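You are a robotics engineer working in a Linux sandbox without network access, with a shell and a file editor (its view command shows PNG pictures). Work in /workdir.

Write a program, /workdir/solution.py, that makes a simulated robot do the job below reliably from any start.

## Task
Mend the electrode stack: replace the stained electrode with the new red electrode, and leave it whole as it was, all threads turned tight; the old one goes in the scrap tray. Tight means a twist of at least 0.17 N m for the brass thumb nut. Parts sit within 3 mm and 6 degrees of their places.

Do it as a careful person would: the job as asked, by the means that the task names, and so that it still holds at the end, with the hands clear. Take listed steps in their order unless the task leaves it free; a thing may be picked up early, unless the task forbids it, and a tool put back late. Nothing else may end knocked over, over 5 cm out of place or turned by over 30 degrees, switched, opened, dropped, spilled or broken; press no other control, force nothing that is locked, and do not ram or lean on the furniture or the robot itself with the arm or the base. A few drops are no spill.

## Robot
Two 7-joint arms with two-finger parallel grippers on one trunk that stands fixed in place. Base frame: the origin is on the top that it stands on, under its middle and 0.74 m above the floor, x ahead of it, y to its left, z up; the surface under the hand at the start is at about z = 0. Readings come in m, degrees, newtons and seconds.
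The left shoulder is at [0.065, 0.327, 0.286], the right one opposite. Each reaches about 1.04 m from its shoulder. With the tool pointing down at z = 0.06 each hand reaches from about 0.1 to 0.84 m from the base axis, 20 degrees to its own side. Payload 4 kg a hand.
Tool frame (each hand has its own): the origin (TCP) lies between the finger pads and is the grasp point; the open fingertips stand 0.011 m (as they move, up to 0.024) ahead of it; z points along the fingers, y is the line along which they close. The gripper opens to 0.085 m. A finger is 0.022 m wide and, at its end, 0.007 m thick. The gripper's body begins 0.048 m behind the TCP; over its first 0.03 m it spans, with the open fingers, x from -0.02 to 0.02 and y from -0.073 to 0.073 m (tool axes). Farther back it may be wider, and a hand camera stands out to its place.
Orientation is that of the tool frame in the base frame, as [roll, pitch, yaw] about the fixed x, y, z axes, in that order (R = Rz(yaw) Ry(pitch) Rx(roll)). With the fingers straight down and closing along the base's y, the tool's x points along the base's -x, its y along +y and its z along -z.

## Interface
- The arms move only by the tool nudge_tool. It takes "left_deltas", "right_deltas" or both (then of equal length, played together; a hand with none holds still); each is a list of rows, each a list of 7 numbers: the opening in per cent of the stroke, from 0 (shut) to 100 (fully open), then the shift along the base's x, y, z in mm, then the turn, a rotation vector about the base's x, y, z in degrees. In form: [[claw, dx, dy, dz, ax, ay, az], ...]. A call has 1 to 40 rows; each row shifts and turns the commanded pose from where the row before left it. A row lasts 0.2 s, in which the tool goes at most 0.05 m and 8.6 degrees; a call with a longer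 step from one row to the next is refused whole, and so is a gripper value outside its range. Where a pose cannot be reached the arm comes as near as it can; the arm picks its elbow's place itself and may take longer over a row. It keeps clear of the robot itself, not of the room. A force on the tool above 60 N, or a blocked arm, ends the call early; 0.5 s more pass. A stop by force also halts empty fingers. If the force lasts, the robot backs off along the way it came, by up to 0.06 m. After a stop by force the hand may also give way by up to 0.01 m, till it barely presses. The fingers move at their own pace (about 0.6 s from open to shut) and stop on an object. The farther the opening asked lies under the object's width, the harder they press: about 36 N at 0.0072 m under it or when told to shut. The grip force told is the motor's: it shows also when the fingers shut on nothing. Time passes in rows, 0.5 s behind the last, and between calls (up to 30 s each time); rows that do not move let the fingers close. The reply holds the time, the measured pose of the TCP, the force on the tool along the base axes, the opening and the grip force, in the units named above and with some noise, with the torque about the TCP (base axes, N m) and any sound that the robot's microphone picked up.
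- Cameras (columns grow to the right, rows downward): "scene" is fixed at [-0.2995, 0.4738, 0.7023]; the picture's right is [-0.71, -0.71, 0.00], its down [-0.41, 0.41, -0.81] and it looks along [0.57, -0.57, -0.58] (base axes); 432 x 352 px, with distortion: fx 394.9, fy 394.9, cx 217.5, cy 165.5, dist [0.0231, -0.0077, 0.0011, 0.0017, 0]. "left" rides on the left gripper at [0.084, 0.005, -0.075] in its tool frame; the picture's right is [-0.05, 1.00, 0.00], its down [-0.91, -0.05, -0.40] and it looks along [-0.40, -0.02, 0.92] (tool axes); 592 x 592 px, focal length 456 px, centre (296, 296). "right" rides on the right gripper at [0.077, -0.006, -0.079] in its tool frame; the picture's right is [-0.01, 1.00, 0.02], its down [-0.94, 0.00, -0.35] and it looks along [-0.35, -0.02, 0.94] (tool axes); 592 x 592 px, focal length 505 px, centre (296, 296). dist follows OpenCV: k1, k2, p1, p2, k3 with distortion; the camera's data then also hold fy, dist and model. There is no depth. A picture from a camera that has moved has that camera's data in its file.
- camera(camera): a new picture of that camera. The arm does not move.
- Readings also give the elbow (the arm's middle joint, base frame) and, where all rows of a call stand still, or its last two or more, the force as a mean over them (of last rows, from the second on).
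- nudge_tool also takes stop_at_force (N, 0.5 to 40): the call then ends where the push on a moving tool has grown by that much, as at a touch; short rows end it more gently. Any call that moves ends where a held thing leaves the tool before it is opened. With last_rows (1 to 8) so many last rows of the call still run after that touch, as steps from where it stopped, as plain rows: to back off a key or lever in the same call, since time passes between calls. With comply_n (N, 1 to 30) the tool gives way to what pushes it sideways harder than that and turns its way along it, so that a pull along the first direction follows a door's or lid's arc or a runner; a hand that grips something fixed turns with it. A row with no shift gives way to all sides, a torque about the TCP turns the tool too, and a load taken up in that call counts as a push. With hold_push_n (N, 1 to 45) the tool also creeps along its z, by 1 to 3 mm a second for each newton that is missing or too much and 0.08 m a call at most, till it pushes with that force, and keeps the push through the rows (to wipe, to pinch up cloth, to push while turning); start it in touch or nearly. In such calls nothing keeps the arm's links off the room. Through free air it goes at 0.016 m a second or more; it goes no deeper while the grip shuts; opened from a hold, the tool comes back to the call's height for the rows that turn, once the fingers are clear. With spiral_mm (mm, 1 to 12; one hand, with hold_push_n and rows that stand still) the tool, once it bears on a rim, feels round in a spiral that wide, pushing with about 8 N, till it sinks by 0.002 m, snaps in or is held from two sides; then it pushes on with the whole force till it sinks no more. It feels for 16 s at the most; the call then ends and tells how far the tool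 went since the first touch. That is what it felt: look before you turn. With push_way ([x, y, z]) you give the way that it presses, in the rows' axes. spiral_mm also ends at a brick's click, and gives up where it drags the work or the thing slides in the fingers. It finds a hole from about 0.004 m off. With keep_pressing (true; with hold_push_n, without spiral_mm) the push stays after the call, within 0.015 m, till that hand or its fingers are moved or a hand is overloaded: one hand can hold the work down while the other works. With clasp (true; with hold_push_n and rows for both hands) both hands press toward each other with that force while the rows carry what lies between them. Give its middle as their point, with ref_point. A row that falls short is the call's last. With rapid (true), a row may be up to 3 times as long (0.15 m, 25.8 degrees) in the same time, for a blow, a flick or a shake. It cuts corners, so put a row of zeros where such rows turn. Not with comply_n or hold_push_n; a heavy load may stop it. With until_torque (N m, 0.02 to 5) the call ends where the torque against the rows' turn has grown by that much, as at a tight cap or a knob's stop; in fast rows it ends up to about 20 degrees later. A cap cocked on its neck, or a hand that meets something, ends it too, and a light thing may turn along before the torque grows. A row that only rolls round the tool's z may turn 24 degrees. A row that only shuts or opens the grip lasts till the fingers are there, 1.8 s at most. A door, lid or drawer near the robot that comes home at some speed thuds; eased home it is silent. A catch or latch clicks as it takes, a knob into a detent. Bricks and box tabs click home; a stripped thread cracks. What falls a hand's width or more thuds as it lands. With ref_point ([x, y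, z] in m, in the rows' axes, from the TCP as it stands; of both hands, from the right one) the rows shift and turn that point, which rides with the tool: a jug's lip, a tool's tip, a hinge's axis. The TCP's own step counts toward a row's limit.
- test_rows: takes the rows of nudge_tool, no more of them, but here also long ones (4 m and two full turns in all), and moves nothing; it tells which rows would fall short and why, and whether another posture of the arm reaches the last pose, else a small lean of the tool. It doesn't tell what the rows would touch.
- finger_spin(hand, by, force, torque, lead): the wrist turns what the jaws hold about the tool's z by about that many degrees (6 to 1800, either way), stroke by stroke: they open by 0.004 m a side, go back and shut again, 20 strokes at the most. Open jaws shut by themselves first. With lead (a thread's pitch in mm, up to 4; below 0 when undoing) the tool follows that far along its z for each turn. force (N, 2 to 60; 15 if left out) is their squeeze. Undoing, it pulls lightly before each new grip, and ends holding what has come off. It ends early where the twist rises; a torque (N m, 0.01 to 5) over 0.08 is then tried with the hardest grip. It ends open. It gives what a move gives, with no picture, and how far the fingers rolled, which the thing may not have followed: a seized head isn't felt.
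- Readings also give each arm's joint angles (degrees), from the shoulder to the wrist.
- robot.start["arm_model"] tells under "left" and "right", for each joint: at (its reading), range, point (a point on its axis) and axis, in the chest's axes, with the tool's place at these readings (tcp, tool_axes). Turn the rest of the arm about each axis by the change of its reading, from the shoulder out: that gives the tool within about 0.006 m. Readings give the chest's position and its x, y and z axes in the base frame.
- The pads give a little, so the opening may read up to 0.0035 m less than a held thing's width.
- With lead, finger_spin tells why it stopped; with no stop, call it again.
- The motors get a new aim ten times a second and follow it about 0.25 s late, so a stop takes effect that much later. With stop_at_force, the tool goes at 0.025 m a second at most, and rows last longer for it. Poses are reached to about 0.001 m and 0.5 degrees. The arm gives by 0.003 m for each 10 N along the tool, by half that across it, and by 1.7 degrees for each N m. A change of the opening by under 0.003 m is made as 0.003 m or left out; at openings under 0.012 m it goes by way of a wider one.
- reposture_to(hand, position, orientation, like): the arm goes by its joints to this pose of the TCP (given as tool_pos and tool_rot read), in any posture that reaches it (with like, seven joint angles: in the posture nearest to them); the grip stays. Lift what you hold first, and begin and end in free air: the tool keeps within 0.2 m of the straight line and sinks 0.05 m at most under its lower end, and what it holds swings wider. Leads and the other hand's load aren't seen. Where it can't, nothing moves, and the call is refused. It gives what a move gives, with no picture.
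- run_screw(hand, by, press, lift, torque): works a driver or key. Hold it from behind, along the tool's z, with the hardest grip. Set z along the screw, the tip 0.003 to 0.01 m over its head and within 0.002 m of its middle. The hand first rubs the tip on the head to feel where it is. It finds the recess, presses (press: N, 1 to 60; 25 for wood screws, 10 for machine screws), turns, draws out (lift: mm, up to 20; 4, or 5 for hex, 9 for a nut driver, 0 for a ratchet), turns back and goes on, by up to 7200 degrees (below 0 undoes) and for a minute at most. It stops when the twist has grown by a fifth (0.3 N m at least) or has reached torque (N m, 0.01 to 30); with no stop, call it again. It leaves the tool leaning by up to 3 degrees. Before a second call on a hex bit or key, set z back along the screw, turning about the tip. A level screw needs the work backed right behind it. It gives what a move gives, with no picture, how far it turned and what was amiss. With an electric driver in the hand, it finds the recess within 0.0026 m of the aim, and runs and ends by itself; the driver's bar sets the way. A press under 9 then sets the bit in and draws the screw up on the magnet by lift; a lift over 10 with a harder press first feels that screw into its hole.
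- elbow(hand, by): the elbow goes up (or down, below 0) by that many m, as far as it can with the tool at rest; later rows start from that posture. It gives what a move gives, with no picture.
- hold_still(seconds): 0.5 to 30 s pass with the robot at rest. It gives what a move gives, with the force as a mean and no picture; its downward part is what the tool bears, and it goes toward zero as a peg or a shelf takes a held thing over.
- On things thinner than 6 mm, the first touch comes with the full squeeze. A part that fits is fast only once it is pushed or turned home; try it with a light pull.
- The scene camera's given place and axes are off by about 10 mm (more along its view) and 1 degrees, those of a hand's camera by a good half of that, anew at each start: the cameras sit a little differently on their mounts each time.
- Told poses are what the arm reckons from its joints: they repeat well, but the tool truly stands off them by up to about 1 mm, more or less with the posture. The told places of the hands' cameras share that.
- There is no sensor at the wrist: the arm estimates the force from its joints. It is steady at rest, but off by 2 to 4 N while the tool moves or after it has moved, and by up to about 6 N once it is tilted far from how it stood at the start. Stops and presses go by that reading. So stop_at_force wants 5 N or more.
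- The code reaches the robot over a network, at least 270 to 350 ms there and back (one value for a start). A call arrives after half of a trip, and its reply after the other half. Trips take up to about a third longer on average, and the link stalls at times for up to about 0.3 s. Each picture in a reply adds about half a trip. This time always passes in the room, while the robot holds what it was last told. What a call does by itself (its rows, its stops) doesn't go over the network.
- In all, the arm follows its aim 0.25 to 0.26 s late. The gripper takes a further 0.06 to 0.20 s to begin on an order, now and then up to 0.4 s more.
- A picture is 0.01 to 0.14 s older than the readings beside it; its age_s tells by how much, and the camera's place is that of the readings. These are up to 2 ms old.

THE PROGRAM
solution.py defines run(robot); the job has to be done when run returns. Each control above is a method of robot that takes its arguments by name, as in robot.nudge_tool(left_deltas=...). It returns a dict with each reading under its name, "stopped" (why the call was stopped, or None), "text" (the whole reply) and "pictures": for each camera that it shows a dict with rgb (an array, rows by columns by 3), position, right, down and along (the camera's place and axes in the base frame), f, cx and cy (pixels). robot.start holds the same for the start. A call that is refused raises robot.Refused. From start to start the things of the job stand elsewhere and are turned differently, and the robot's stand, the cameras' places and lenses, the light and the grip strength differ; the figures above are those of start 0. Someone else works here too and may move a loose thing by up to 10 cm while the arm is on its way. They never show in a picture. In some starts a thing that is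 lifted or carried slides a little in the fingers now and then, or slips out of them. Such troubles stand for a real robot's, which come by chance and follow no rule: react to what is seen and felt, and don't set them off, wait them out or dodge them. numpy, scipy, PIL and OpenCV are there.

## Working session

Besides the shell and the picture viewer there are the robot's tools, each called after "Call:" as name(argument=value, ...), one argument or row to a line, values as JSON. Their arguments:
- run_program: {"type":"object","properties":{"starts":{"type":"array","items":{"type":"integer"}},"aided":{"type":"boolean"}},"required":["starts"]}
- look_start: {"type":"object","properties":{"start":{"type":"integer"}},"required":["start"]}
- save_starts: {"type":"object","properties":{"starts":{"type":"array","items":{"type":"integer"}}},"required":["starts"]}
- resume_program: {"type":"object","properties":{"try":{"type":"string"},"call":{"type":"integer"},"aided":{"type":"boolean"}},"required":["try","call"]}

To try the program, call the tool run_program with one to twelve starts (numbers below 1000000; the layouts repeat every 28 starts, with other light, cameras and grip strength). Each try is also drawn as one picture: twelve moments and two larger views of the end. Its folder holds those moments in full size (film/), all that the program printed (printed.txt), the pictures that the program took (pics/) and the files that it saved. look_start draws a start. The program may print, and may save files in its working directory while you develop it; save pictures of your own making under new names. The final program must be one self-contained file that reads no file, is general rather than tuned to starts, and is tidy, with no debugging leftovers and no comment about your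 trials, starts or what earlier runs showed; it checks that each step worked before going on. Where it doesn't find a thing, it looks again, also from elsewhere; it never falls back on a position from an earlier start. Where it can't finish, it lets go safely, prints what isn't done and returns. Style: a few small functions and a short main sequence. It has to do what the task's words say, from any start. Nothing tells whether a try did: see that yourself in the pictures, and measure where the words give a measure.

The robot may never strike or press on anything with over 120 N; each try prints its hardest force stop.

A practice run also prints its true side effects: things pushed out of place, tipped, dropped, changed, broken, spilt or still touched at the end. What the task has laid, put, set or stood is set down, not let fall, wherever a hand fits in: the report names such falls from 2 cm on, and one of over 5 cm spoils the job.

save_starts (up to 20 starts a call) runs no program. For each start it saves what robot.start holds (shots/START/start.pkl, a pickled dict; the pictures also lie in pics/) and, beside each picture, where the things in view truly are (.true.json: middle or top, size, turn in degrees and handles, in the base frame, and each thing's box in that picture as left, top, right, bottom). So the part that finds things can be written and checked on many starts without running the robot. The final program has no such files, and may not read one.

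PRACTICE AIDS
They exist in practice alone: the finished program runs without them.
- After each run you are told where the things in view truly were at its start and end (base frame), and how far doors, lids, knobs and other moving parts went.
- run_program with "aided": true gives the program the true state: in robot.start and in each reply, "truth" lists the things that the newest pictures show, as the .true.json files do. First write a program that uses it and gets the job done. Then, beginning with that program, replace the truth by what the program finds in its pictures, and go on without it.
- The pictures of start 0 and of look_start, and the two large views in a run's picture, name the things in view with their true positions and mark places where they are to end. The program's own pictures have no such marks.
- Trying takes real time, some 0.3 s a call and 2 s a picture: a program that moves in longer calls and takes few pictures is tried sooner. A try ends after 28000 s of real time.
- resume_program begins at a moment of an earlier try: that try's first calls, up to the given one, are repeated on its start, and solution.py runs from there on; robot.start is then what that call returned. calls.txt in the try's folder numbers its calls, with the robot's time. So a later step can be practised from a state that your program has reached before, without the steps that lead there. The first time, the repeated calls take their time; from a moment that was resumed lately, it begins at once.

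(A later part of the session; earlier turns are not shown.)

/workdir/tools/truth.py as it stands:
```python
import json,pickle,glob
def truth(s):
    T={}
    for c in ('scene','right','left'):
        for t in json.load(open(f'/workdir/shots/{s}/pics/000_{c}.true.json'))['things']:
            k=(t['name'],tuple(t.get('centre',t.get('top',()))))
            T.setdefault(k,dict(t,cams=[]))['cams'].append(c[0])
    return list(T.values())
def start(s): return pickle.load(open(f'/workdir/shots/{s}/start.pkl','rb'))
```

View /workdir/out/scenes0.png

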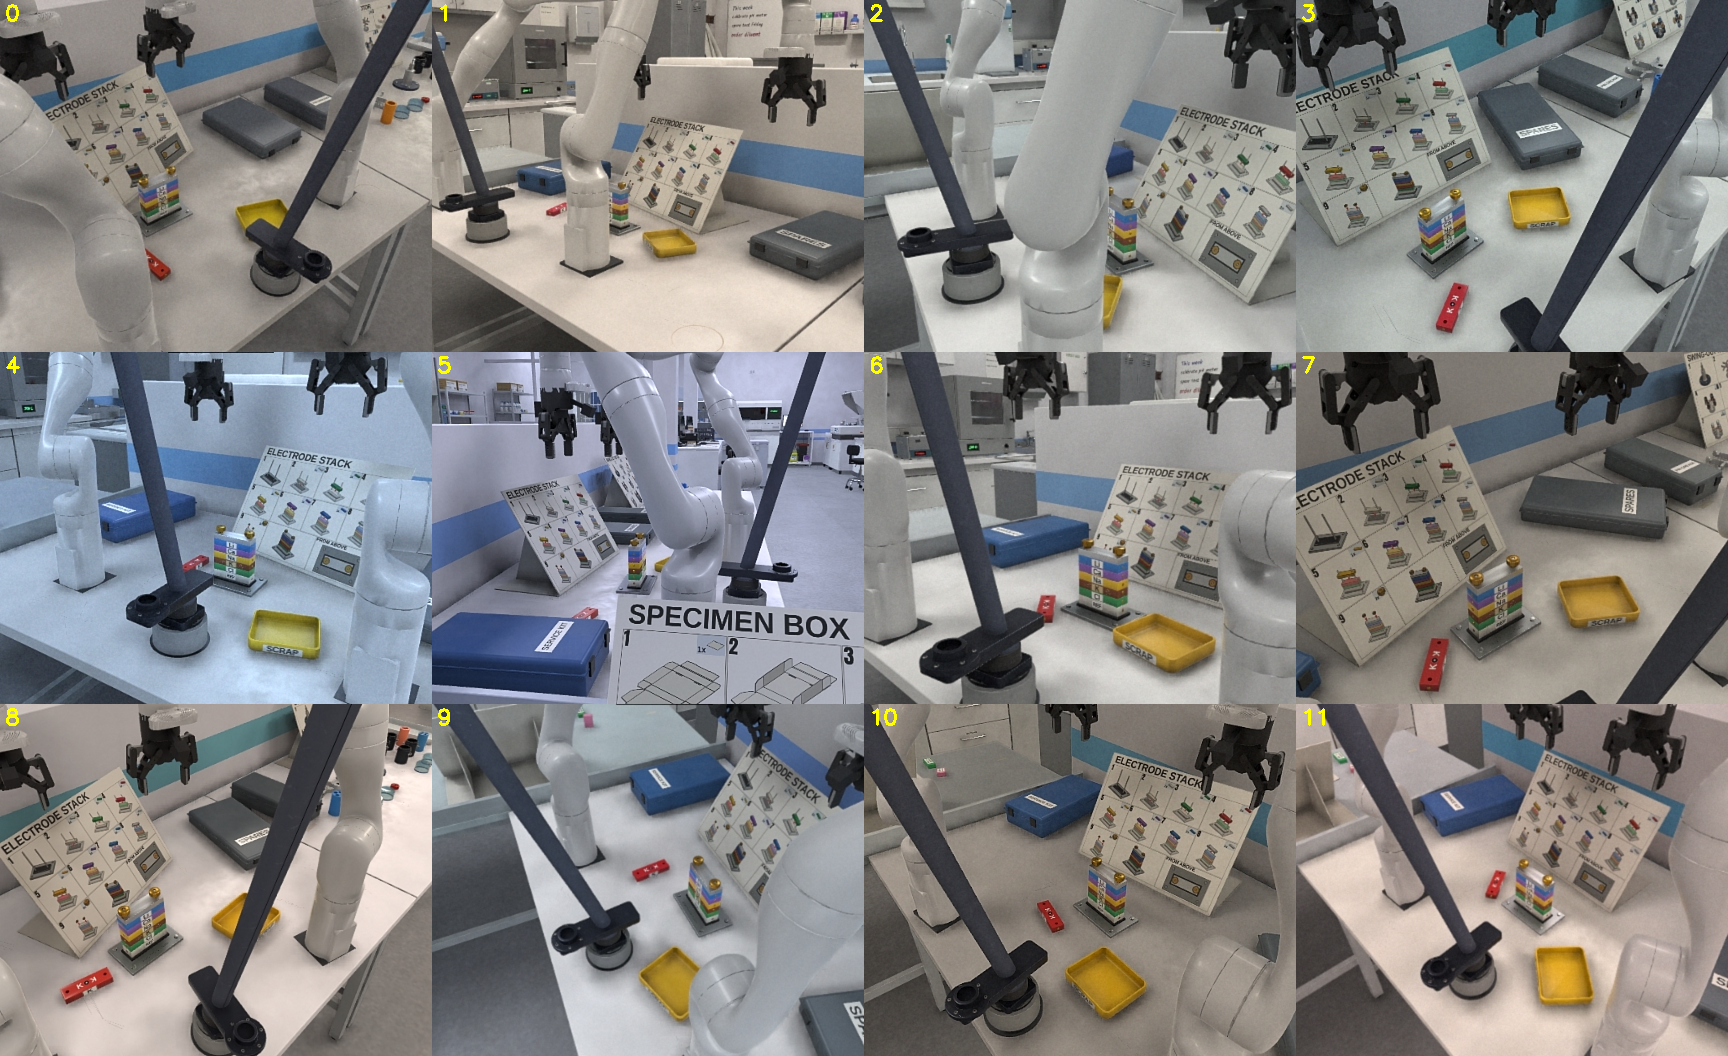

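View /workdir/out/scenes1.png

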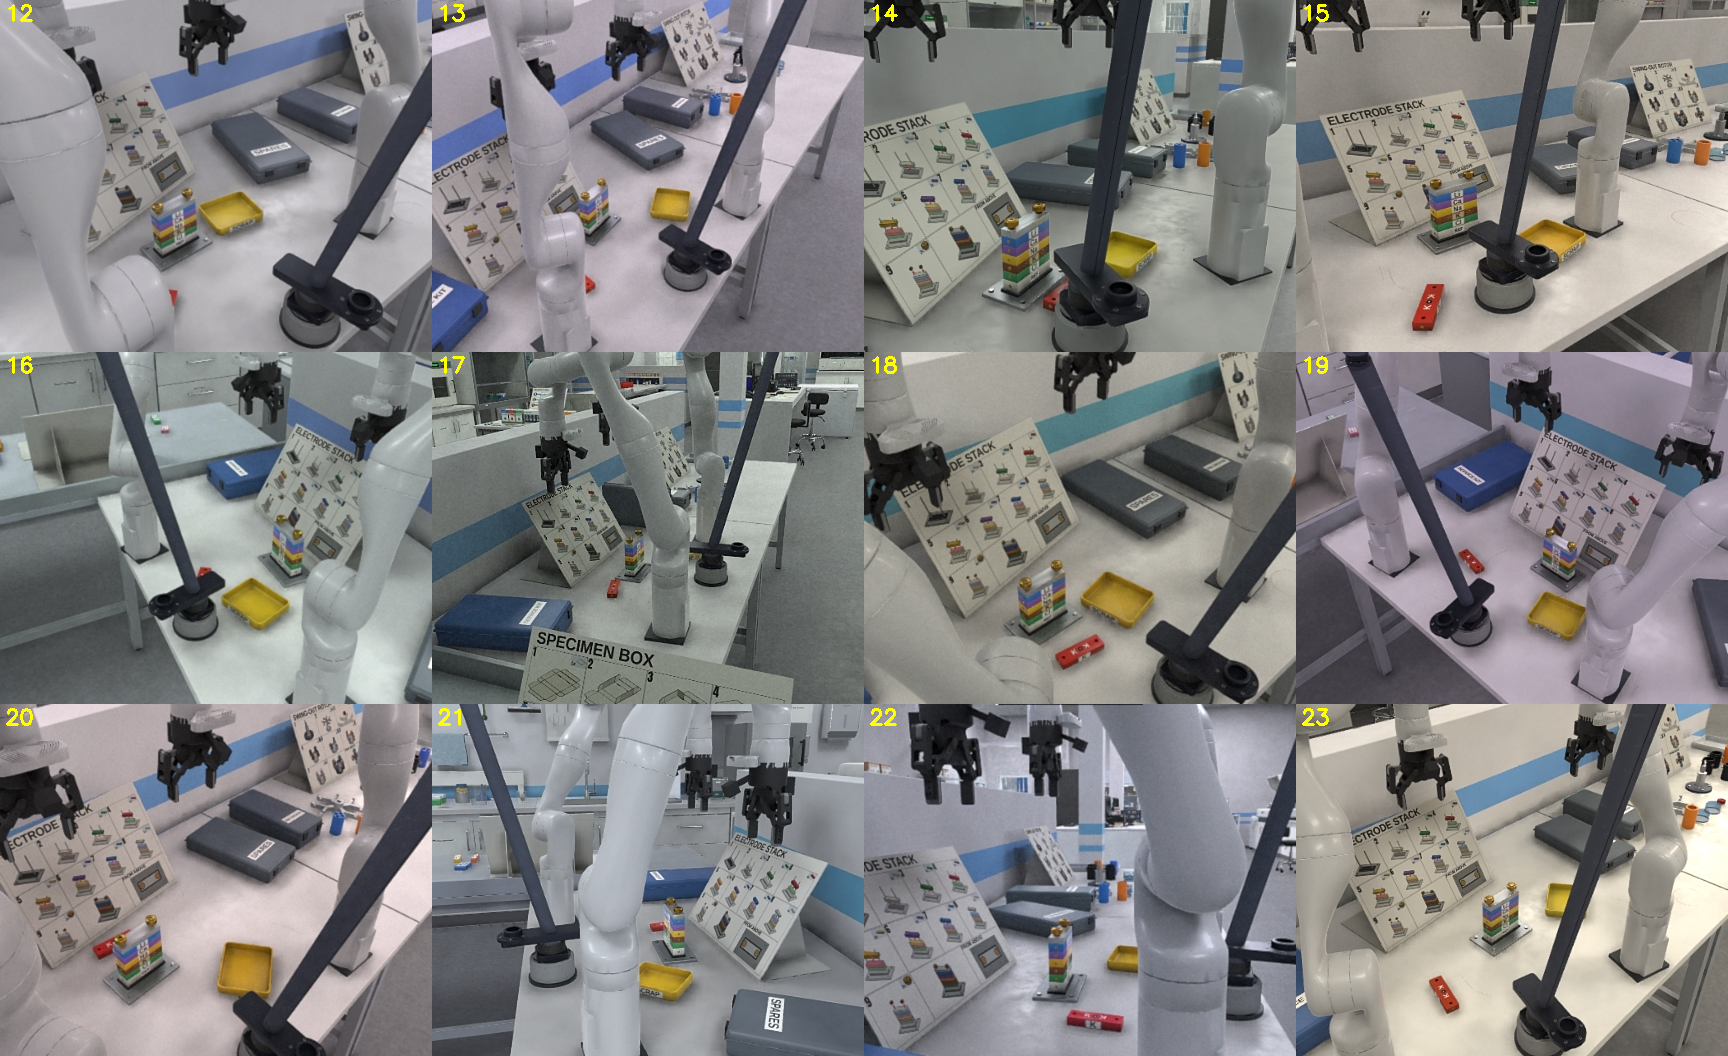

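```bash
cd /workdir; cat shots/1/pics/000_scene.true.json | python3 -m json.tool | grep -A25 'scrap tray inside' | tr -d ' \n'; echo; python3 -c "
import sys; sys.path.insert(0,'tools')
from truth import *
import numpy as np
from scipy.spatial.transform import Rotation as R
np.set_printoptions(precision=3,suppress=True)
for s in range(28):
    d=start(s)
    o=[]
    for h in ('left','right'):
        Rm=R.from_euler('xyz',d[h+'_tool_rot'],degrees=True).as_matrix(); p=d['pictures'][h]
        o+= [Rm.T@(p['position']-d[h+'_tool_pos']), Rm.T@p['along']]
    print(s,*o,np.round(d['left_joint angles']).astype(int),np.round(d['right_joint angles']).astype(int))
"
```

```text
"name":"scraptrayinside","top":[0.255,-0.401,-0.002],"size":[0.107,0.088],"yaw":-120.0},{"name":"leaflet","centre":[0.507,-0.223,0.127],"size":[0.42,0.193,0.265],"yaw":-102.0,"tilt":0,
0 [ 0.084  0.004 -0.073] [-0.402 -0.015  0.916] [ 0.077 -0.006 -0.08 ] [-0.353 -0.023  0.935] [118 -22  80  94  22  90 141] [ 17  22 -22  78   8  81 141]
1 [ 0.078  0.003 -0.072] [-0.506  0.001  0.863] [ 0.08  -0.004 -0.075] [-0.417  0.024  0.909] [ 46  37  -2  48   1  94 133] [ -16   24   30   78  -12   81 -134]
2 [ 0.082  0.    -0.078] [-0.452 -0.06   0.89 ] [ 0.076 -0.001 -0.075] [-0.506 -0.053  0.861] [-39  25 -84  90  25  88 135] [-34  19 -72  87  18  87 142]
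3 [ 0.077 -0.004 -0.074] [-0.362  0.013  0.932] [ 0.085 -0.005 -0.078] [-0.424  0.057  0.904] [ 38  11   0  78   0  91 142] [-38  31 -77  83  30  89 143]
4 [ 0.084  0.003 -0.076] [-0.455 -0.05   0.889] [ 0.076 -0.001 -0.08 ] [-0.413 -0.043  0.91 ] [-36  36 -83  81  36  93 137] [ 13   5 -22  87   2  89 145]
5 [ 0.082 -0.002 -0.075] [-0.419  0.039  0.907] [ 0.08  -0.005 -0.081] [-0.414  0.005  0.91 ] [ 21  32 -35  59  18  94 130] [-48  34 -88  87  34  92 141]
6 [ 0.078 -0.003 -0.071] [-0.492  0.023  0.87 ] [ 0.08  -0.007 -0.079] [-0.404 -0.065  0.913] [ 28  -1  -1  92   0  89 152] [-28  22 -72  84  21  89 137]
7 [ 0.082 -0.005 -0.075] [-0.467  0.017  0.884] [ 0.075  0.    -0.078] [-0.465 -0.003  0.885] [ 37  10  -1  80   0  90 142] [123 -40  67 102  36  94 121]
8 [ 0.077  0.004 -0.077] [-0.431  0.059  0.901] [ 0.078  0.002 -0.076] [-0.387 -0.018  0.922] [-17  15 -49  88  11  82 147] [ 24  12 -18  87   4  82 138]
9 [ 0.084 -0.004 -0.078] [-0.489 -0.028  0.872] [ 0.084 -0.001 -0.08 ] [-0.423  0.016  0.906] [ -5  20 -43  86  14  80 141] [ -7  16 -40  86  10  82 146]
10 [ 0.079 -0.006 -0.072] [-0.488  0.05   0.871] [ 0.08  -0.    -0.079] [-0.435 -0.026  0.9  ] [-41  32 -81  83  32  91 142] [ -1  19 -38  84  12  80 142]
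11 [ 0.085 -0.001 -0.077] [-0.381  0.007  0.924] [ 0.079  0.003 -0.078] [-0.416  0.027  0.909] [-12  13 -42  86   9  84 150] [ 19  10 -22  82   4  89 140]
12 [ 0.086 -0.004 -0.077] [-0.424  0.012  0.905] [ 0.084  0.003 -0.081] [-0.39  -0.051  0.92 ] [  6  15 -24  87   6  79 150] [-24  21 -65  88  20  83 138]
13 [ 0.081 -0.006 -0.076] [-0.36  -0.048  0.932] [ 0.078 -0.001 -0.078] [-0.5   -0.043  0.865] [ 28  -1   0  91   0  90 152] [ 10   4 -24  88   2  89 147]
14 [ 0.084 -0.004 -0.076] [-0.382  0.012  0.924] [ 0.076  0.    -0.075] [-0.392 -0.033  0.919] [ -8  17 -44  80  12  87 145] [ 19   2 -12  89   0  90 149]
15 [ 0.085 -0.001 -0.074] [-0.374  0.038  0.926] [ 0.083  0.001 -0.077] [-0.354 -0.064  0.933] [ 26  24 -13  61   5  96 142] [ 87 -14  48  94  11  96 141]
16 [ 0.082  0.    -0.077] [-0.494 -0.05   0.868] [ 0.086 -0.001 -0.081] [-0.463  0.062  0.884] [-41  28 -90  90  28  90 131] [  1  22 -41  81  14  82 138]
17 [ 0.079 -0.002 -0.076] [-0.472 -0.052  0.88 ] [ 0.077 -0.001 -0.077] [-0.478  0.033  0.878] [ -3  20 -41  86  13  79 142] [ 34   8  -2  79   0  93 144]
18 [ 0.085 -0.002 -0.075] [-0.395  0.036  0.918] [ 0.08  -0.001 -0.08 ] [-0.491  0.02   0.871] [-43  35 -96  96  35  89 124] [ 13   6 -24  82   3  92 143]
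19 [ 0.082 -0.002 -0.075] [-0.375 -0.037  0.926] [ 0.085  0.005 -0.078] [-0.402 -0.05   0.914] [ 42  12   3  78  -1  90 141] [-46  33 -83  89  32  87 143]
20 [ 0.077 -0.002 -0.076] [-0.448 -0.028  0.893] [ 0.078  0.006 -0.078] [-0.447  0.001  0.895] [ 69  -7  38  92   4  94 149] [ 16   8 -23  85   3  88 141]
21 [ 0.083  0.003 -0.071] [-0.433  0.058  0.9  ] [ 0.081 -0.002 -0.079] [-0.507  0.     0.862] [-31  25 -60  83  21  85 151] [ -7  16 -40  88  11  79 146]
22 [ 0.075  0.003 -0.071] [-0.479 -0.057  0.876] [ 0.081  0.002 -0.077] [-0.487  0.02   0.873] [-24  19 -62  85  17  86 141] [-12  12 -42  83   8  88 151]
23 [ 0.079  0.001 -0.072] [-0.454  0.034  0.89 ] [ 0.079 -0.006 -0.076] [-0.361 -0.018  0.932] [ 19  29 -33  63  16  92 132] [  22   23   60   84  -20   84 -142]
24 [ 0.085 -0.002 -0.078] [-0.401  0.014  0.916] [ 0.078 -0.001 -0.079] [-0.358 -0.064  0.931] [-40  24 -81  96  24  81 136] [-27  30 -65  80  27  86 144]
25 [ 0.085  0.005 -0.077] [-0.492 -0.056  0.869] [ 0.085 -0.001 -0.079] [-0.411 -0.033  0.911] [ 25  -3  -2  95   0  88 153] [ 17  10 -23  89   4  82 140]
26 [ 0.083 -0.006 -0.072] [-0.475  0.008  0.88 ] [ 0.076 -0.001 -0.077] [-0.426  0.034  0.904] [ 36  27  -3  57   1  96 142] [121 -38  63  98  34 100 123]
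27 [ 0.083  0.005 -0.075] [-0.484 -0.036  0.874] [ 0.082  0.002 -0.077] [-0.378 -0.04   0.925] [ 20   2 -10  88   0  91 149] [-11  12 -40  81   8  90 152]
```

```bash
cd /workdir; cat > solution.py <<'E'
import numpy as np, cv2
from scipy.spatial.transform import Rotation as Rot
DOWN=np.diag([-1.,1,-1])
def ori(yaw,pitch=0): return Rot.from_euler('z',yaw,degrees=True).as_matrix()@Rot.from_euler('y',-pitch,degrees=True).as_matrix()@DOWN
class Arm:
    def __init__(s,robot,h): s.r=robot; s.h=h; s.last=robot.start; s.claw=100
    @property
    def p(s): return np.array(s.last[s.h+'_tool_pos'])
    @property
    def R(s): return Rot.from_euler('xyz',s.last[s.h+'_tool_rot'],degrees=True).as_matrix()
    def go(s,p,R=None,**k):
        d=(np.array(p)-s.p)*1000; w=np.zeros(3) if R is None else Rot.from_matrix(R@s.R.T).as_rotvec(degrees=True)
        n=int(max(np.linalg.norm(d)/35,np.linalg.norm(w)/8))+1
        s.last=s.r.nudge_tool(**{s.h+'_deltas':[[s.claw,*(d/n),*(w/n)]]*n},**k)
        print(s.h,np.round(p,4),s.p,s.last['stopped'],s.last['time'],list(s.last['pictures']))
        return s.last
def run(robot):
    T={t['name']:t for t in robot.start['truth']}
    print(robot.start['truth'])
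    c=np.array(T['clamp bar']['centre']); yaw=T['clamp bar']['yaw']+90
    L=Arm(robot,'left'); Rr=Arm(robot,'right')
    r=Rr.go([0.35,-0.3,0.33]); print(r['text']); print(r.keys())
    L.go([c[0],c[1],0.33],ori(yaw))
    r=robot.camera(camera='left'); print(r['text']); print(r.keys())
    L.go([c[0],c[1],0.18],ori(yaw)); robot.camera(camera='left')
    L.go([c[0]-0.05,c[1],0.17],ori(yaw,20)); robot.camera(camera='left')
    L.go([c[0]-0.07,c[1],0.13],ori(yaw,35)); robot.camera(camera='left')
    L.go([c[0]-0.07,c[1],0.25],ori(yaw,0))
    e=np.array(T['red electrode']['centre'])
    L.go([e[0],e[1],0.2],ori(0)); robot.camera(camera='left')
    L.go([e[0],e[1],0.07],ori(90)); robot.camera(camera='left')
    L.go([e[0],e[1],0.07],ori(0)); robot.camera(camera='left')
    L.go([e[0],e[1],0.07],ori(-90)); robot.camera(camera='left')
    L.go([e[0],e[1],0.3],ori(0));
    L.go([0.3,0.15,0.35],ori(0,-20)); robot.camera(camera='left')
    Rr.go([0.3,-0.15,0.35],ori(0,-20)); robot.camera(camera='right')
E
```

```text
(no output)
```

Call:
run_program(
  starts=[0],
  aided=true,
)

```text
start 0: the program ran to its end; ended at 40 s after 23 calls; force stops 0; side effects: none; picture: runs/003_start0/film.png
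truly, at the start (base frame, m): white electrode middle [0.321, 0.058, 0.022], turned -98.0 degrees; green electrode middle [0.321, 0.058, 0.039], turned -98.0 degrees; red electrode middle [0.211, 0.174, 0.008], turned -178.0 degrees; yellow electrode middle [0.321, 0.058, 0.07], turned -98.0 degrees; purple electrode middle [0.321, 0.058, 0.086], turned -98.0 degrees; blue electrode middle [0.321, 0.058, 0.102], turned -98.0 degrees; clamp bar middle [0.321, 0.058, 0.115], turned -98.0 degrees; brass thumb nut middle [0.326, 0.095, 0.129], turned -98.0 degrees; brass thumb nut middle [0.316, 0.021, 0.129], turned -98.0 degrees; stained electrode middle [0.321, 0.058, 0.055], turned -98.0 degrees; leaflet middle [0.53, 0.024, 0.132], turned -78.0 degrees; spares case middle [0.432, -0.417, 0.026], turned 85.0 degrees
truly, at the end (base frame, m): white electrode middle [0.321, 0.058, 0.022], turned -98.0 degrees; green electrode middle [0.321, 0.058, 0.039], turned -98.0 degrees; red electrode middle [0.211, 0.174, 0.008], turned -178.0 degrees; yellow electrode middle [0.321, 0.058, 0.07], turned -98.0 degrees; purple electrode middle [0.321, 0.058, 0.086], turned -98.0 degrees; blue electrode middle [0.321, 0.058, 0.102], turned -98.0 degrees; clamp bar middle [0.321, 0.058, 0.115], turned -98.0 degrees; brass thumb nut middle [0.326, 0.095, 0.129], turned -98.0 degrees; brass thumb nut middle [0.316, 0.021, 0.129], turned -98.0 degrees; stained electrode middle [0.321, 0.058, 0.055], turned -98.0 degrees; scrap tray inside top [0.117, -0.111, 0.004], turned -118.0 degrees; leaflet middle [0.53, 0.024, 0.132], turned -78.0 degrees; scrap tray middle [0.117, -0.111, 0.012], turned -118.0 degrees; spares case middle [0.432, -0.417, 0.026], turned 85.0 degrees
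.121, 0.136]}, {'name': 'stained electrode', 'centre': [0.321, 0.058, 0.055], 'size': [0.094, 0.029, 0.016], 'yaw': -98.0, 'tilt': 0, 'foot_top_z': [0.047, 0.063]}, {'name': 'leaflet', 'centre': [0.53, 0.024, 0.132], 'size': [0.42, 0.193, 0.265], 'yaw': -78.0, 'tilt': 0, 'foot_top_z': [0.0, 0.265]}, {'name': 'spares case', 'centre': [0.432, -0.417, 0.026], 'size': [0.184, 0.298, 0.052], 'yaw': 85.0, 'tilt': 180, 'foot_top_z': [0.0, 0.052]}]
right [ 0.35 -0.3   0.33] [ 0.3499 -0.3006  0.3304] None 2.2 []
time: 2.2
left_tool_pos: [0.3814, 0.257, 0.3725]
left_tool_rot: [-179.9, -0.1, -179.9]
left_force: [0.0, -0.3, 0.2]
left_torque: [0.04, 0.0, 0.0]
left_gripper_width: 0.0851
left_grip_force: 0.0
left_joint angles: [118.1, -22.1, 79.8, 93.8, 21.7, 90.3, 141.0]
left_elbow: [0.1412, 0.4601, 0.6781]
right_tool_pos: [0.3499, -0.3006, 0.3304]
right_tool_rot: [179.9, 0.0, 179.9]
right_force: [-1.2, 0.3, 1.7]
right_torque: [0.12, -0.13, -0.01]
right_gripper_width: 0.0851
right_grip_force: 0.0
right_joint angles: [-8.2, -1.9, -13.1, 104.0, -0.5, 77.8, 175.2]
right_elbow: [0.0441, -0.3327, 0.706]
right joints allow a turn about the tool's z of: [350.0, 0.0]
chest position: [0.0, -0.0001, 0.2859]
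chest axes: [[1.0, -0.0001, 0.0], [0.0001, 1.0, 0.0], [0.0, 0.0, 1.0]]
dict_keys(['stopped', 'text', 'time', 'left_tool_pos', 'left_tool_rot', 'left_force', 'left_torque', 'left_gripper_width', 'left_grip_force', 'left_joint angles', 'left_elbow', 'right_tool_pos', 'right_tool_rot', 'right_force', 'right_torque', 'right_gripper_width', 'right_grip_force', 'right_joint angles', 'right_elbow', "right joints allow a turn about the tool's z of", 'chest position', 'chest axes', 'truth', 'pictures'])
left [0.321 0.058 0.33 ] [0.3215 0.058  0.3293] None 4.5 []
taken
dict_keys(['stopped', 'text', 'taken', 'truth', 'pictures'])
left [0.321 0.058 0.18 ] [0.3206 0.0578 0.18  ] None 6.9 []
left [0.271 0.058 0.17 ] [0.295  0.0589 0.1755] None 9.0 []
left [0.251 0.058 0.13 ] [0.2954 0.0583 0.1751] None 10.6 []
left [0.251 0.058 0.25 ] [0.2507 0.0576 0.2506] None 12.5 []
left [0.211 0.174 0.2  ] [0.2112 0.1744 0.1994] None 14.2 []
left [0.211 0.174 0.07 ] [0.2121 0.174  0.0703] None 23.5 []
left [0.211 0.174 0.07 ] [0.2104 0.1745 0.0704] None 27.2 []
left [0.211 0.174 0.07 ] [0.2103 0.1745 0.0703] None 31.1 []
left [0.211 0.174 0.3  ] [0.2109 0.1744 0.299 ] None 34.9 []
left [0.3  0.15 0.35] [0.3012 0.1501 0.3504] None 36.7 []
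right [ 0.3  -0.15  0.35] [ 0.3007 -0.1501  0.3499] None 39.8 []
```

```bash
cd /workdir; ls -R runs/003_start0 | head -80; cat runs/003_start0/calls.txt | cut -c1-200; cat > tools/mont.py <<'E'
import sys,cv2,numpy as np,glob,os
def mont(files,out,cols=3,size=592,label=True):
    ims=[]
    for f in files:
        im=cv2.imread(f) if isinstance(f,str) else f
        im=cv2.resize(im,(size,size),interpolation=cv2.INTER_AREA if im.shape[0]>size else cv2.INTER_CUBIC)
        if label and isinstance(f,str): cv2.putText(im,os.path.basename(f)[:-4],(3,14),0,0.5,(0,255,255),1)
        ims.append(im)
    while len(ims)%cols: ims.append(np.zeros_like(ims[0]))
    cv2.imwrite(out,np.vstack([np.hstack(ims[i:i+cols]) for i in range(0,len(ims),cols)]))
if __name__=='__main__':
    mont(sys.argv[4:],sys.argv[1],int(sys.argv[2]),int(sys.argv[3]))
E
python3 tools/mont.py out/m.png 3 592 $(ls runs/003_start0/pics/*.png | grep -v 000_ | head -9)
```

```text
runs/003_start0:
calls.txt
film
film.png
pics
printed.txt
solution.py

runs/003_start0/film:
00_0s.png
01_7s.png
02_7s.png
03_13s.png
04_13s.png
05_23s.png
06_23s.png
07_31s.png
08_31s.png
09_37s.png
10_37s.png
11_40s.png

runs/003_start0/pics:
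000_left.json
000_left.png
000_right.json
000_right.png
000_scene.json
000_scene.png
003_left.json
003_left.png
006_left.json
006_left.png
008_left.json
008_left.png
010_left.json
010_left.png
014_left.json
014_left.png
017_left.json
017_left.png
019_left.json
019_left.png
022_left.json
022_left.png
026_left.json
026_left.png
028_right.json
028_right.png
1 2.2 s nudge_tool
2 4.5 s nudge_tool
3 4.8 s camera
4 6.9 s nudge_tool
5 7.2 s camera
6 9.0 s nudge_tool
7 9.3 s camera
8 10.6 s nudge_tool
9 10.9 s camera
10 12.5 s nudge_tool
11 14.2 s nudge_tool
12 14.5 s camera
13 23.5 s nudge_tool
14 23.8 s camera
15 27.2 s nudge_tool
16 27.6 s camera
17 31.1 s nudge_tool
18 31.4 s camera
19 34.9 s nudge_tool
20 36.7 s nudge_tool
21 37.0 s camera
22 39.8 s nudge_tool
23 40.1 s camera
```

View /workdir/out/m.png

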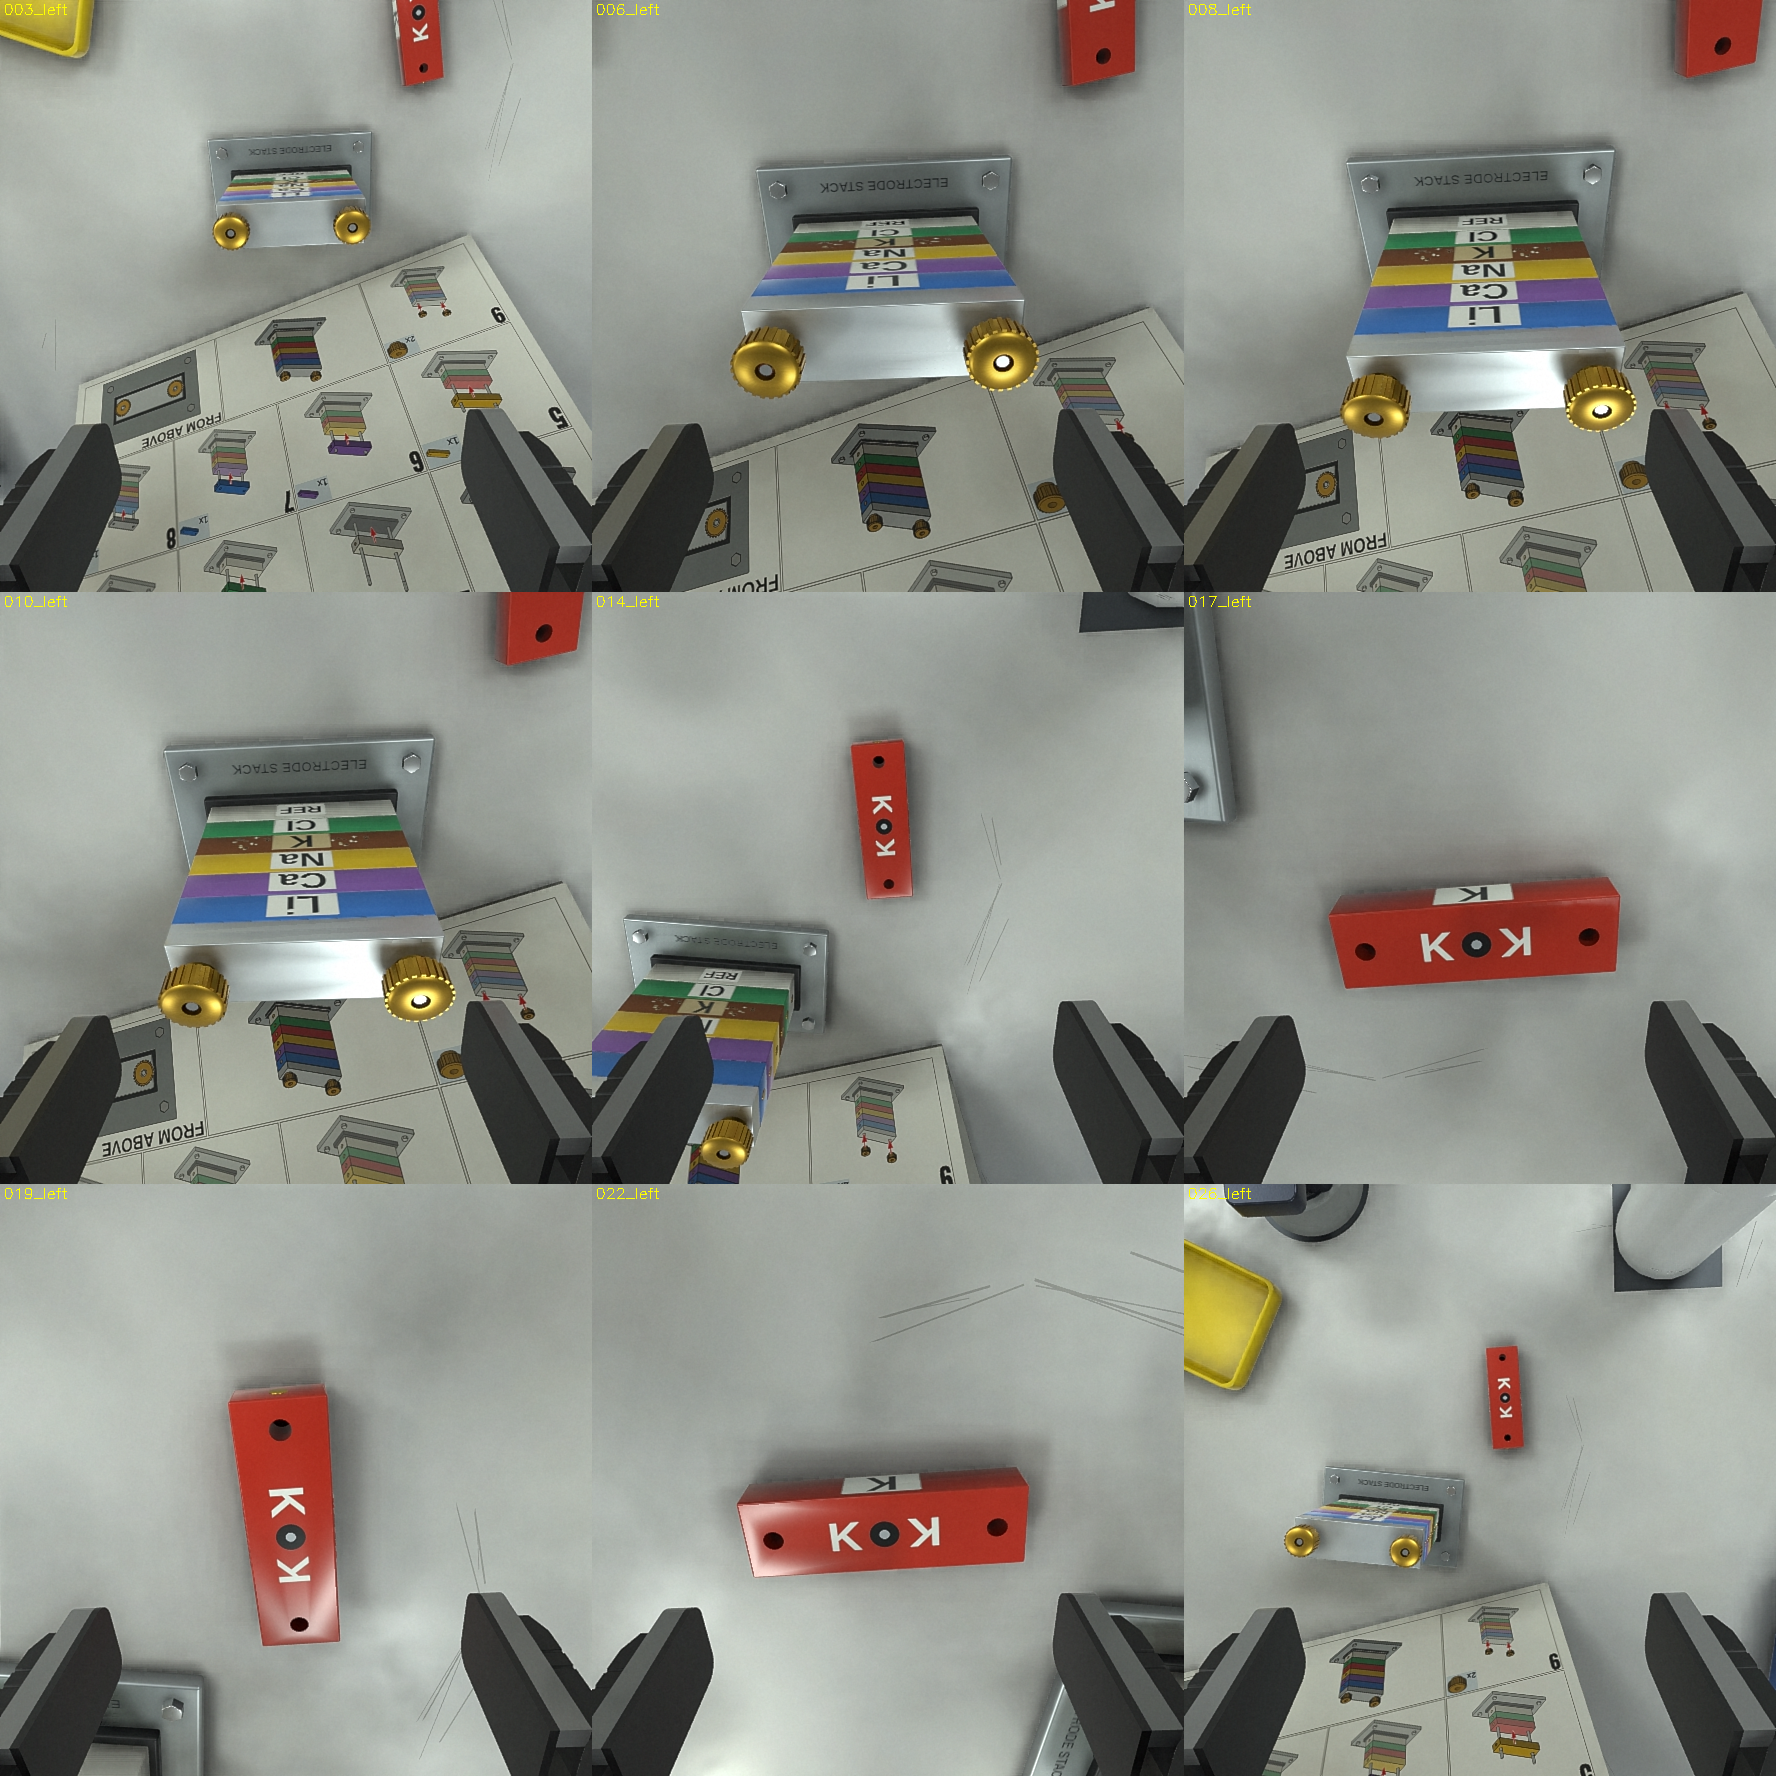

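```bash
cd /workdir; mkdir -p exp; cat > exp/base.py <<'E'
import numpy as np, cv2, pickle
from scipy.spatial.transform import Rotation as Rot
np.set_printoptions(precision=4,suppress=True,linewidth=200)
DOWN=np.diag([-1.,1,-1])
def ori(yaw,pitch=0,roll=0): return Rot.from_euler('z',yaw,degrees=True).as_matrix()@Rot.from_euler('yx',[-pitch,roll],degrees=True).as_matrix()@DOWN
SKIP=('time','left_','right_','chest')
class Arm:
    def __init__(s,robot,h): s.r=robot; s.h=h; s.last=robot.start; s.claw=100
    @property
    def p(s): return np.array(s.last[s.h+'_tool_pos'])
    @property
    def R(s): return Rot.from_euler('xyz',s.last[s.h+'_tool_rot'],degrees=True).as_matrix()
    def log(s,tag,r):
        s.last=r; h=s.h
        print(tag,'t',r['time'],s.p,r[h+'_tool_rot'],'F',r[h+'_force'],'T',r[h+'_torque'],'w',r[h+'_gripper_width'],r[h+'_grip_force'],'q',np.round(r[h+'_joint angles']).astype(int),[l for l in r['text'].split('\n') if not l.startswith(SKIP)])
        return r
    def rows(s,rows,tag='rows',**k): return s.log(tag,s.r.nudge_tool(**{s.h+'_deltas':[[float(x) for x in r] for r in rows]},**k))
    def go(s,p,R=None,step=35,**k):
        d=(np.array(p)-s.p)*1000; w=np.zeros(3) if R is None else Rot.from_matrix(R@s.R.T).as_rotvec(degrees=True)
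        n=int(max(np.linalg.norm(d)/step,np.linalg.norm(w)/8))+1
        return s.rows([[s.claw,*(d/n),*(w/n)]]*n,'go',**k)
    def grip(s,mm):
        s.claw=mm/85*100; return s.rows([[s.claw,0,0,0,0,0,0]],'grip')
    def spin(s,**k): return s.log('spin',s.r.finger_spin(hand=s.h,**k))
    def look(s,names=()):
        r=s.r.camera(camera=s.h)
        for t in r.get('truth',[]):
            if any(n in t['name'] for n in names): print('   ',t)
        return r
E
cat exp/base.py - > solution.py <<'E'
def run(robot):
    T={t['name']:t for t in robot.start['truth']}
    nuts=[np.array(t['centre']) for t in robot.start['truth'] if 'nut' in t['name']]
    c=np.array(T['clamp bar']['centre']); yaw=T['clamp bar']['yaw']+90
    L=Arm(robot,'left'); Rr=Arm(robot,'right')
    Rr.go([0.35,-0.3,0.33],ori(-30))
    L.go([c[0],c[1],0.33],ori(yaw+90))
    L.look()
    L.go([c[0],c[1]-0.03,0.19],ori(yaw+90))
    L.look()
    for i,n in enumerate(nuts):
        L.claw=50
        L.go(n+[0,0,0.06],ori(yaw+90)); L.look()
        L.go(n+[0,0,0.021],step=10); L.look()
        L.spin(by=-360,lead=-1.0); L.look(['nut'])
        for k in range(4):
            r=L.spin(by=-1800,lead=-1.0); L.look(['nut'])
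            if r['left_grip_force']>1: break
        L.claw=(r['left_gripper_width']-0.004)/0.085*100
        L.go(L.p+[0,0,0.03],step=5); L.look(['nut'])
        L.go([0.33+0.05*i,0.22,L.p[2]])
        L.go([0.33+0.05*i,0.22,0.03])
        L.go([0.33+0.05*i,0.22,0.015],step=1,stop_at_force=6); L.look(['nut'])
        L.grip(40); L.look(['nut'])
        L.go(L.p+[0,0,0.03]); L.look(['nut'])
        L.go(L.p+[0,0,0.15])
    L.go([c[0],c[1],0.19],ori(yaw+90)); L.look()
    L.go([c[0],c[1],0.17],ori(yaw)); L.look()
    L.go([c[0],c[1],0.19],ori(yaw+90))
E
```

```text
(no output)
```

Call:
run_program(
  starts=[0],
  aided=true,
)

```text
start 0: the program crashed; ended at 305 s after 39 calls; force stops 0; side effects: none; picture: runs/004_start0/film.png
truly, at the start (base frame, m): white electrode middle [0.321, 0.058, 0.022], turned -98.0 degrees; green electrode middle [0.321, 0.058, 0.039], turned -98.0 degrees; red electrode middle [0.211, 0.174, 0.008], turned -178.0 degrees; yellow electrode middle [0.321, 0.058, 0.07], turned -98.0 degrees; purple electrode middle [0.321, 0.058, 0.086], turned -98.0 degrees; blue electrode middle [0.321, 0.058, 0.102], turned -98.0 degrees; clamp bar middle [0.321, 0.058, 0.115], turned -98.0 degrees; brass thumb nut middle [0.326, 0.095, 0.129], turned -98.0 degrees; brass thumb nut middle [0.316, 0.021, 0.129], turned -98.0 degrees; stained electrode middle [0.321, 0.058, 0.055], turned -98.0 degrees; leaflet middle [0.53, 0.024, 0.132], turned -78.0 degrees; spares case middle [0.432, -0.417, 0.026], turned 85.0 degrees
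truly, at the end (base frame, m): white electrode middle [0.321, 0.058, 0.022], turned -98.0 degrees; green electrode middle [0.321, 0.058, 0.039], turned -98.0 degrees; red electrode middle [0.211, 0.174, 0.008], turned -178.0 degrees; yellow electrode middle [0.321, 0.058, 0.07], turned -98.0 degrees; purple electrode middle [0.321, 0.058, 0.086], turned -98.0 degrees; blue electrode middle [0.321, 0.058, 0.102], turned -98.0 degrees; clamp bar middle [0.321, 0.058, 0.115], turned -98.0 degrees; brass thumb nut middle [0.316, 0.021, 0.129], turned -98.0 degrees; stained electrode middle [0.321, 0.058, 0.055], turned -98.0 degrees; leaflet middle [0.53, 0.024, 0.132], turned -78.0 degrees; scrap tray middle [0.117, -0.111, 0.012], turned -118.0 degrees; spares case middle [0.432, -0.417, 0.026], turned 85.0 degrees
 [190.0, -160.0]"]
go t 297.6 [0.318  0.0391 0.1908] [-179.9, -0.5, -82.3] F [0.5, 1.8, 2.7] T [-0.12, -0.01, 0.1] w 0.0435 0.0 q [175 -48  92 109  50  76 -17] ['left hand out of reach, approached as far as the arm can: row 1 (row 1: joint 1 at its end (1 is at the shoulder); short by 0.008 m and 0.0 degrees)', "left joints allow a turn about the tool's z of: [190.0, -160.0]"]
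spin t 300.8 [0.318  0.0392 0.1909] [-179.8, -0.5, -82.3] F [0.5, 1.7, 2.6] T [-0.1, -0.02, 0.1] w 0.0 28.6 q [175 -48  92 109  50  76 -17] ['fingers rolled: 0.0', 'strokes: 0', 'stopped: the jaws are shut, and hold nothing']
    {'name': 'brass thumb nut', 'centre': [0.33, 0.22, 0.007], 'size': [0.023, 0.023, 0.015], 'yaw': -102.0, 'tilt': 0, 'foot_top_z': [0.0, 0.015]}
    {'name': 'brass thumb nut', 'centre': [0.316, 0.021, 0.129], 'size': [0.023, 0.023, 0.015], 'yaw': -98.0, 'tilt': 0, 'foot_top_z': [0.121, 0.136]}
spin t 303.7 [0.318  0.0392 0.1909] [-179.8, -0.5, -82.3] F [0.5, 1.7, 2.6] T [-0.11, -0.01, 0.1] w 0.0 29.0 q [175 -48  92 109  50  76 -17] ['fingers rolled: 0.0', 'strokes: 0', 'stopped: the jaws are shut, and hold nothing']
    {'name': 'brass thumb nut', 'centre': [0.33, 0.22, 0.007], 'size': [0.023, 0.023, 0.015], 'yaw': -102.0, 'tilt': 0, 'foot_top_z': [0.0, 0.015]}
    {'name': 'brass thumb nut', 'centre': [0.316, 0.021, 0.129], 'size': [0.023, 0.023, 0.015], 'yaw': -98.0, 'tilt': 0, 'foot_top_z': [0.121, 0.136]}
Traceback (most recent call last):
  File "solution.py", line 49, in run
    L.go(L.p+[0,0,0.03],step=5); L.look(['nut'])
    ~~~~^^^^^^^^^^^^^^^^^^^^^^^
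  File "solution.py", line 21, in go
    return s.rows([[s.claw,*(d/n),*(w/n)]]*n,'go',**k)
           ~~~~~~^^^^^^^^^^^^^^^^^^^^^^^^^^^^^^^^^^^^^
  File "solution.py", line 17, in rows
    def rows(s,rows,tag='rows',**k): return s.log(tag,s.r.nudge_tool(**{s.h+'_deltas':[[float(x) for x in r] for r in rows]},**k))
                                                      ~~~~~~~~~~~~~~^^^^^^^^^^^^^^^^^^^^^^^^^^^^^^^^^^^^^^^^^^^^^^^^^^^^^^^^^^^^^
Refused: -4.705882352941177 is not a number from 0 to 100
```

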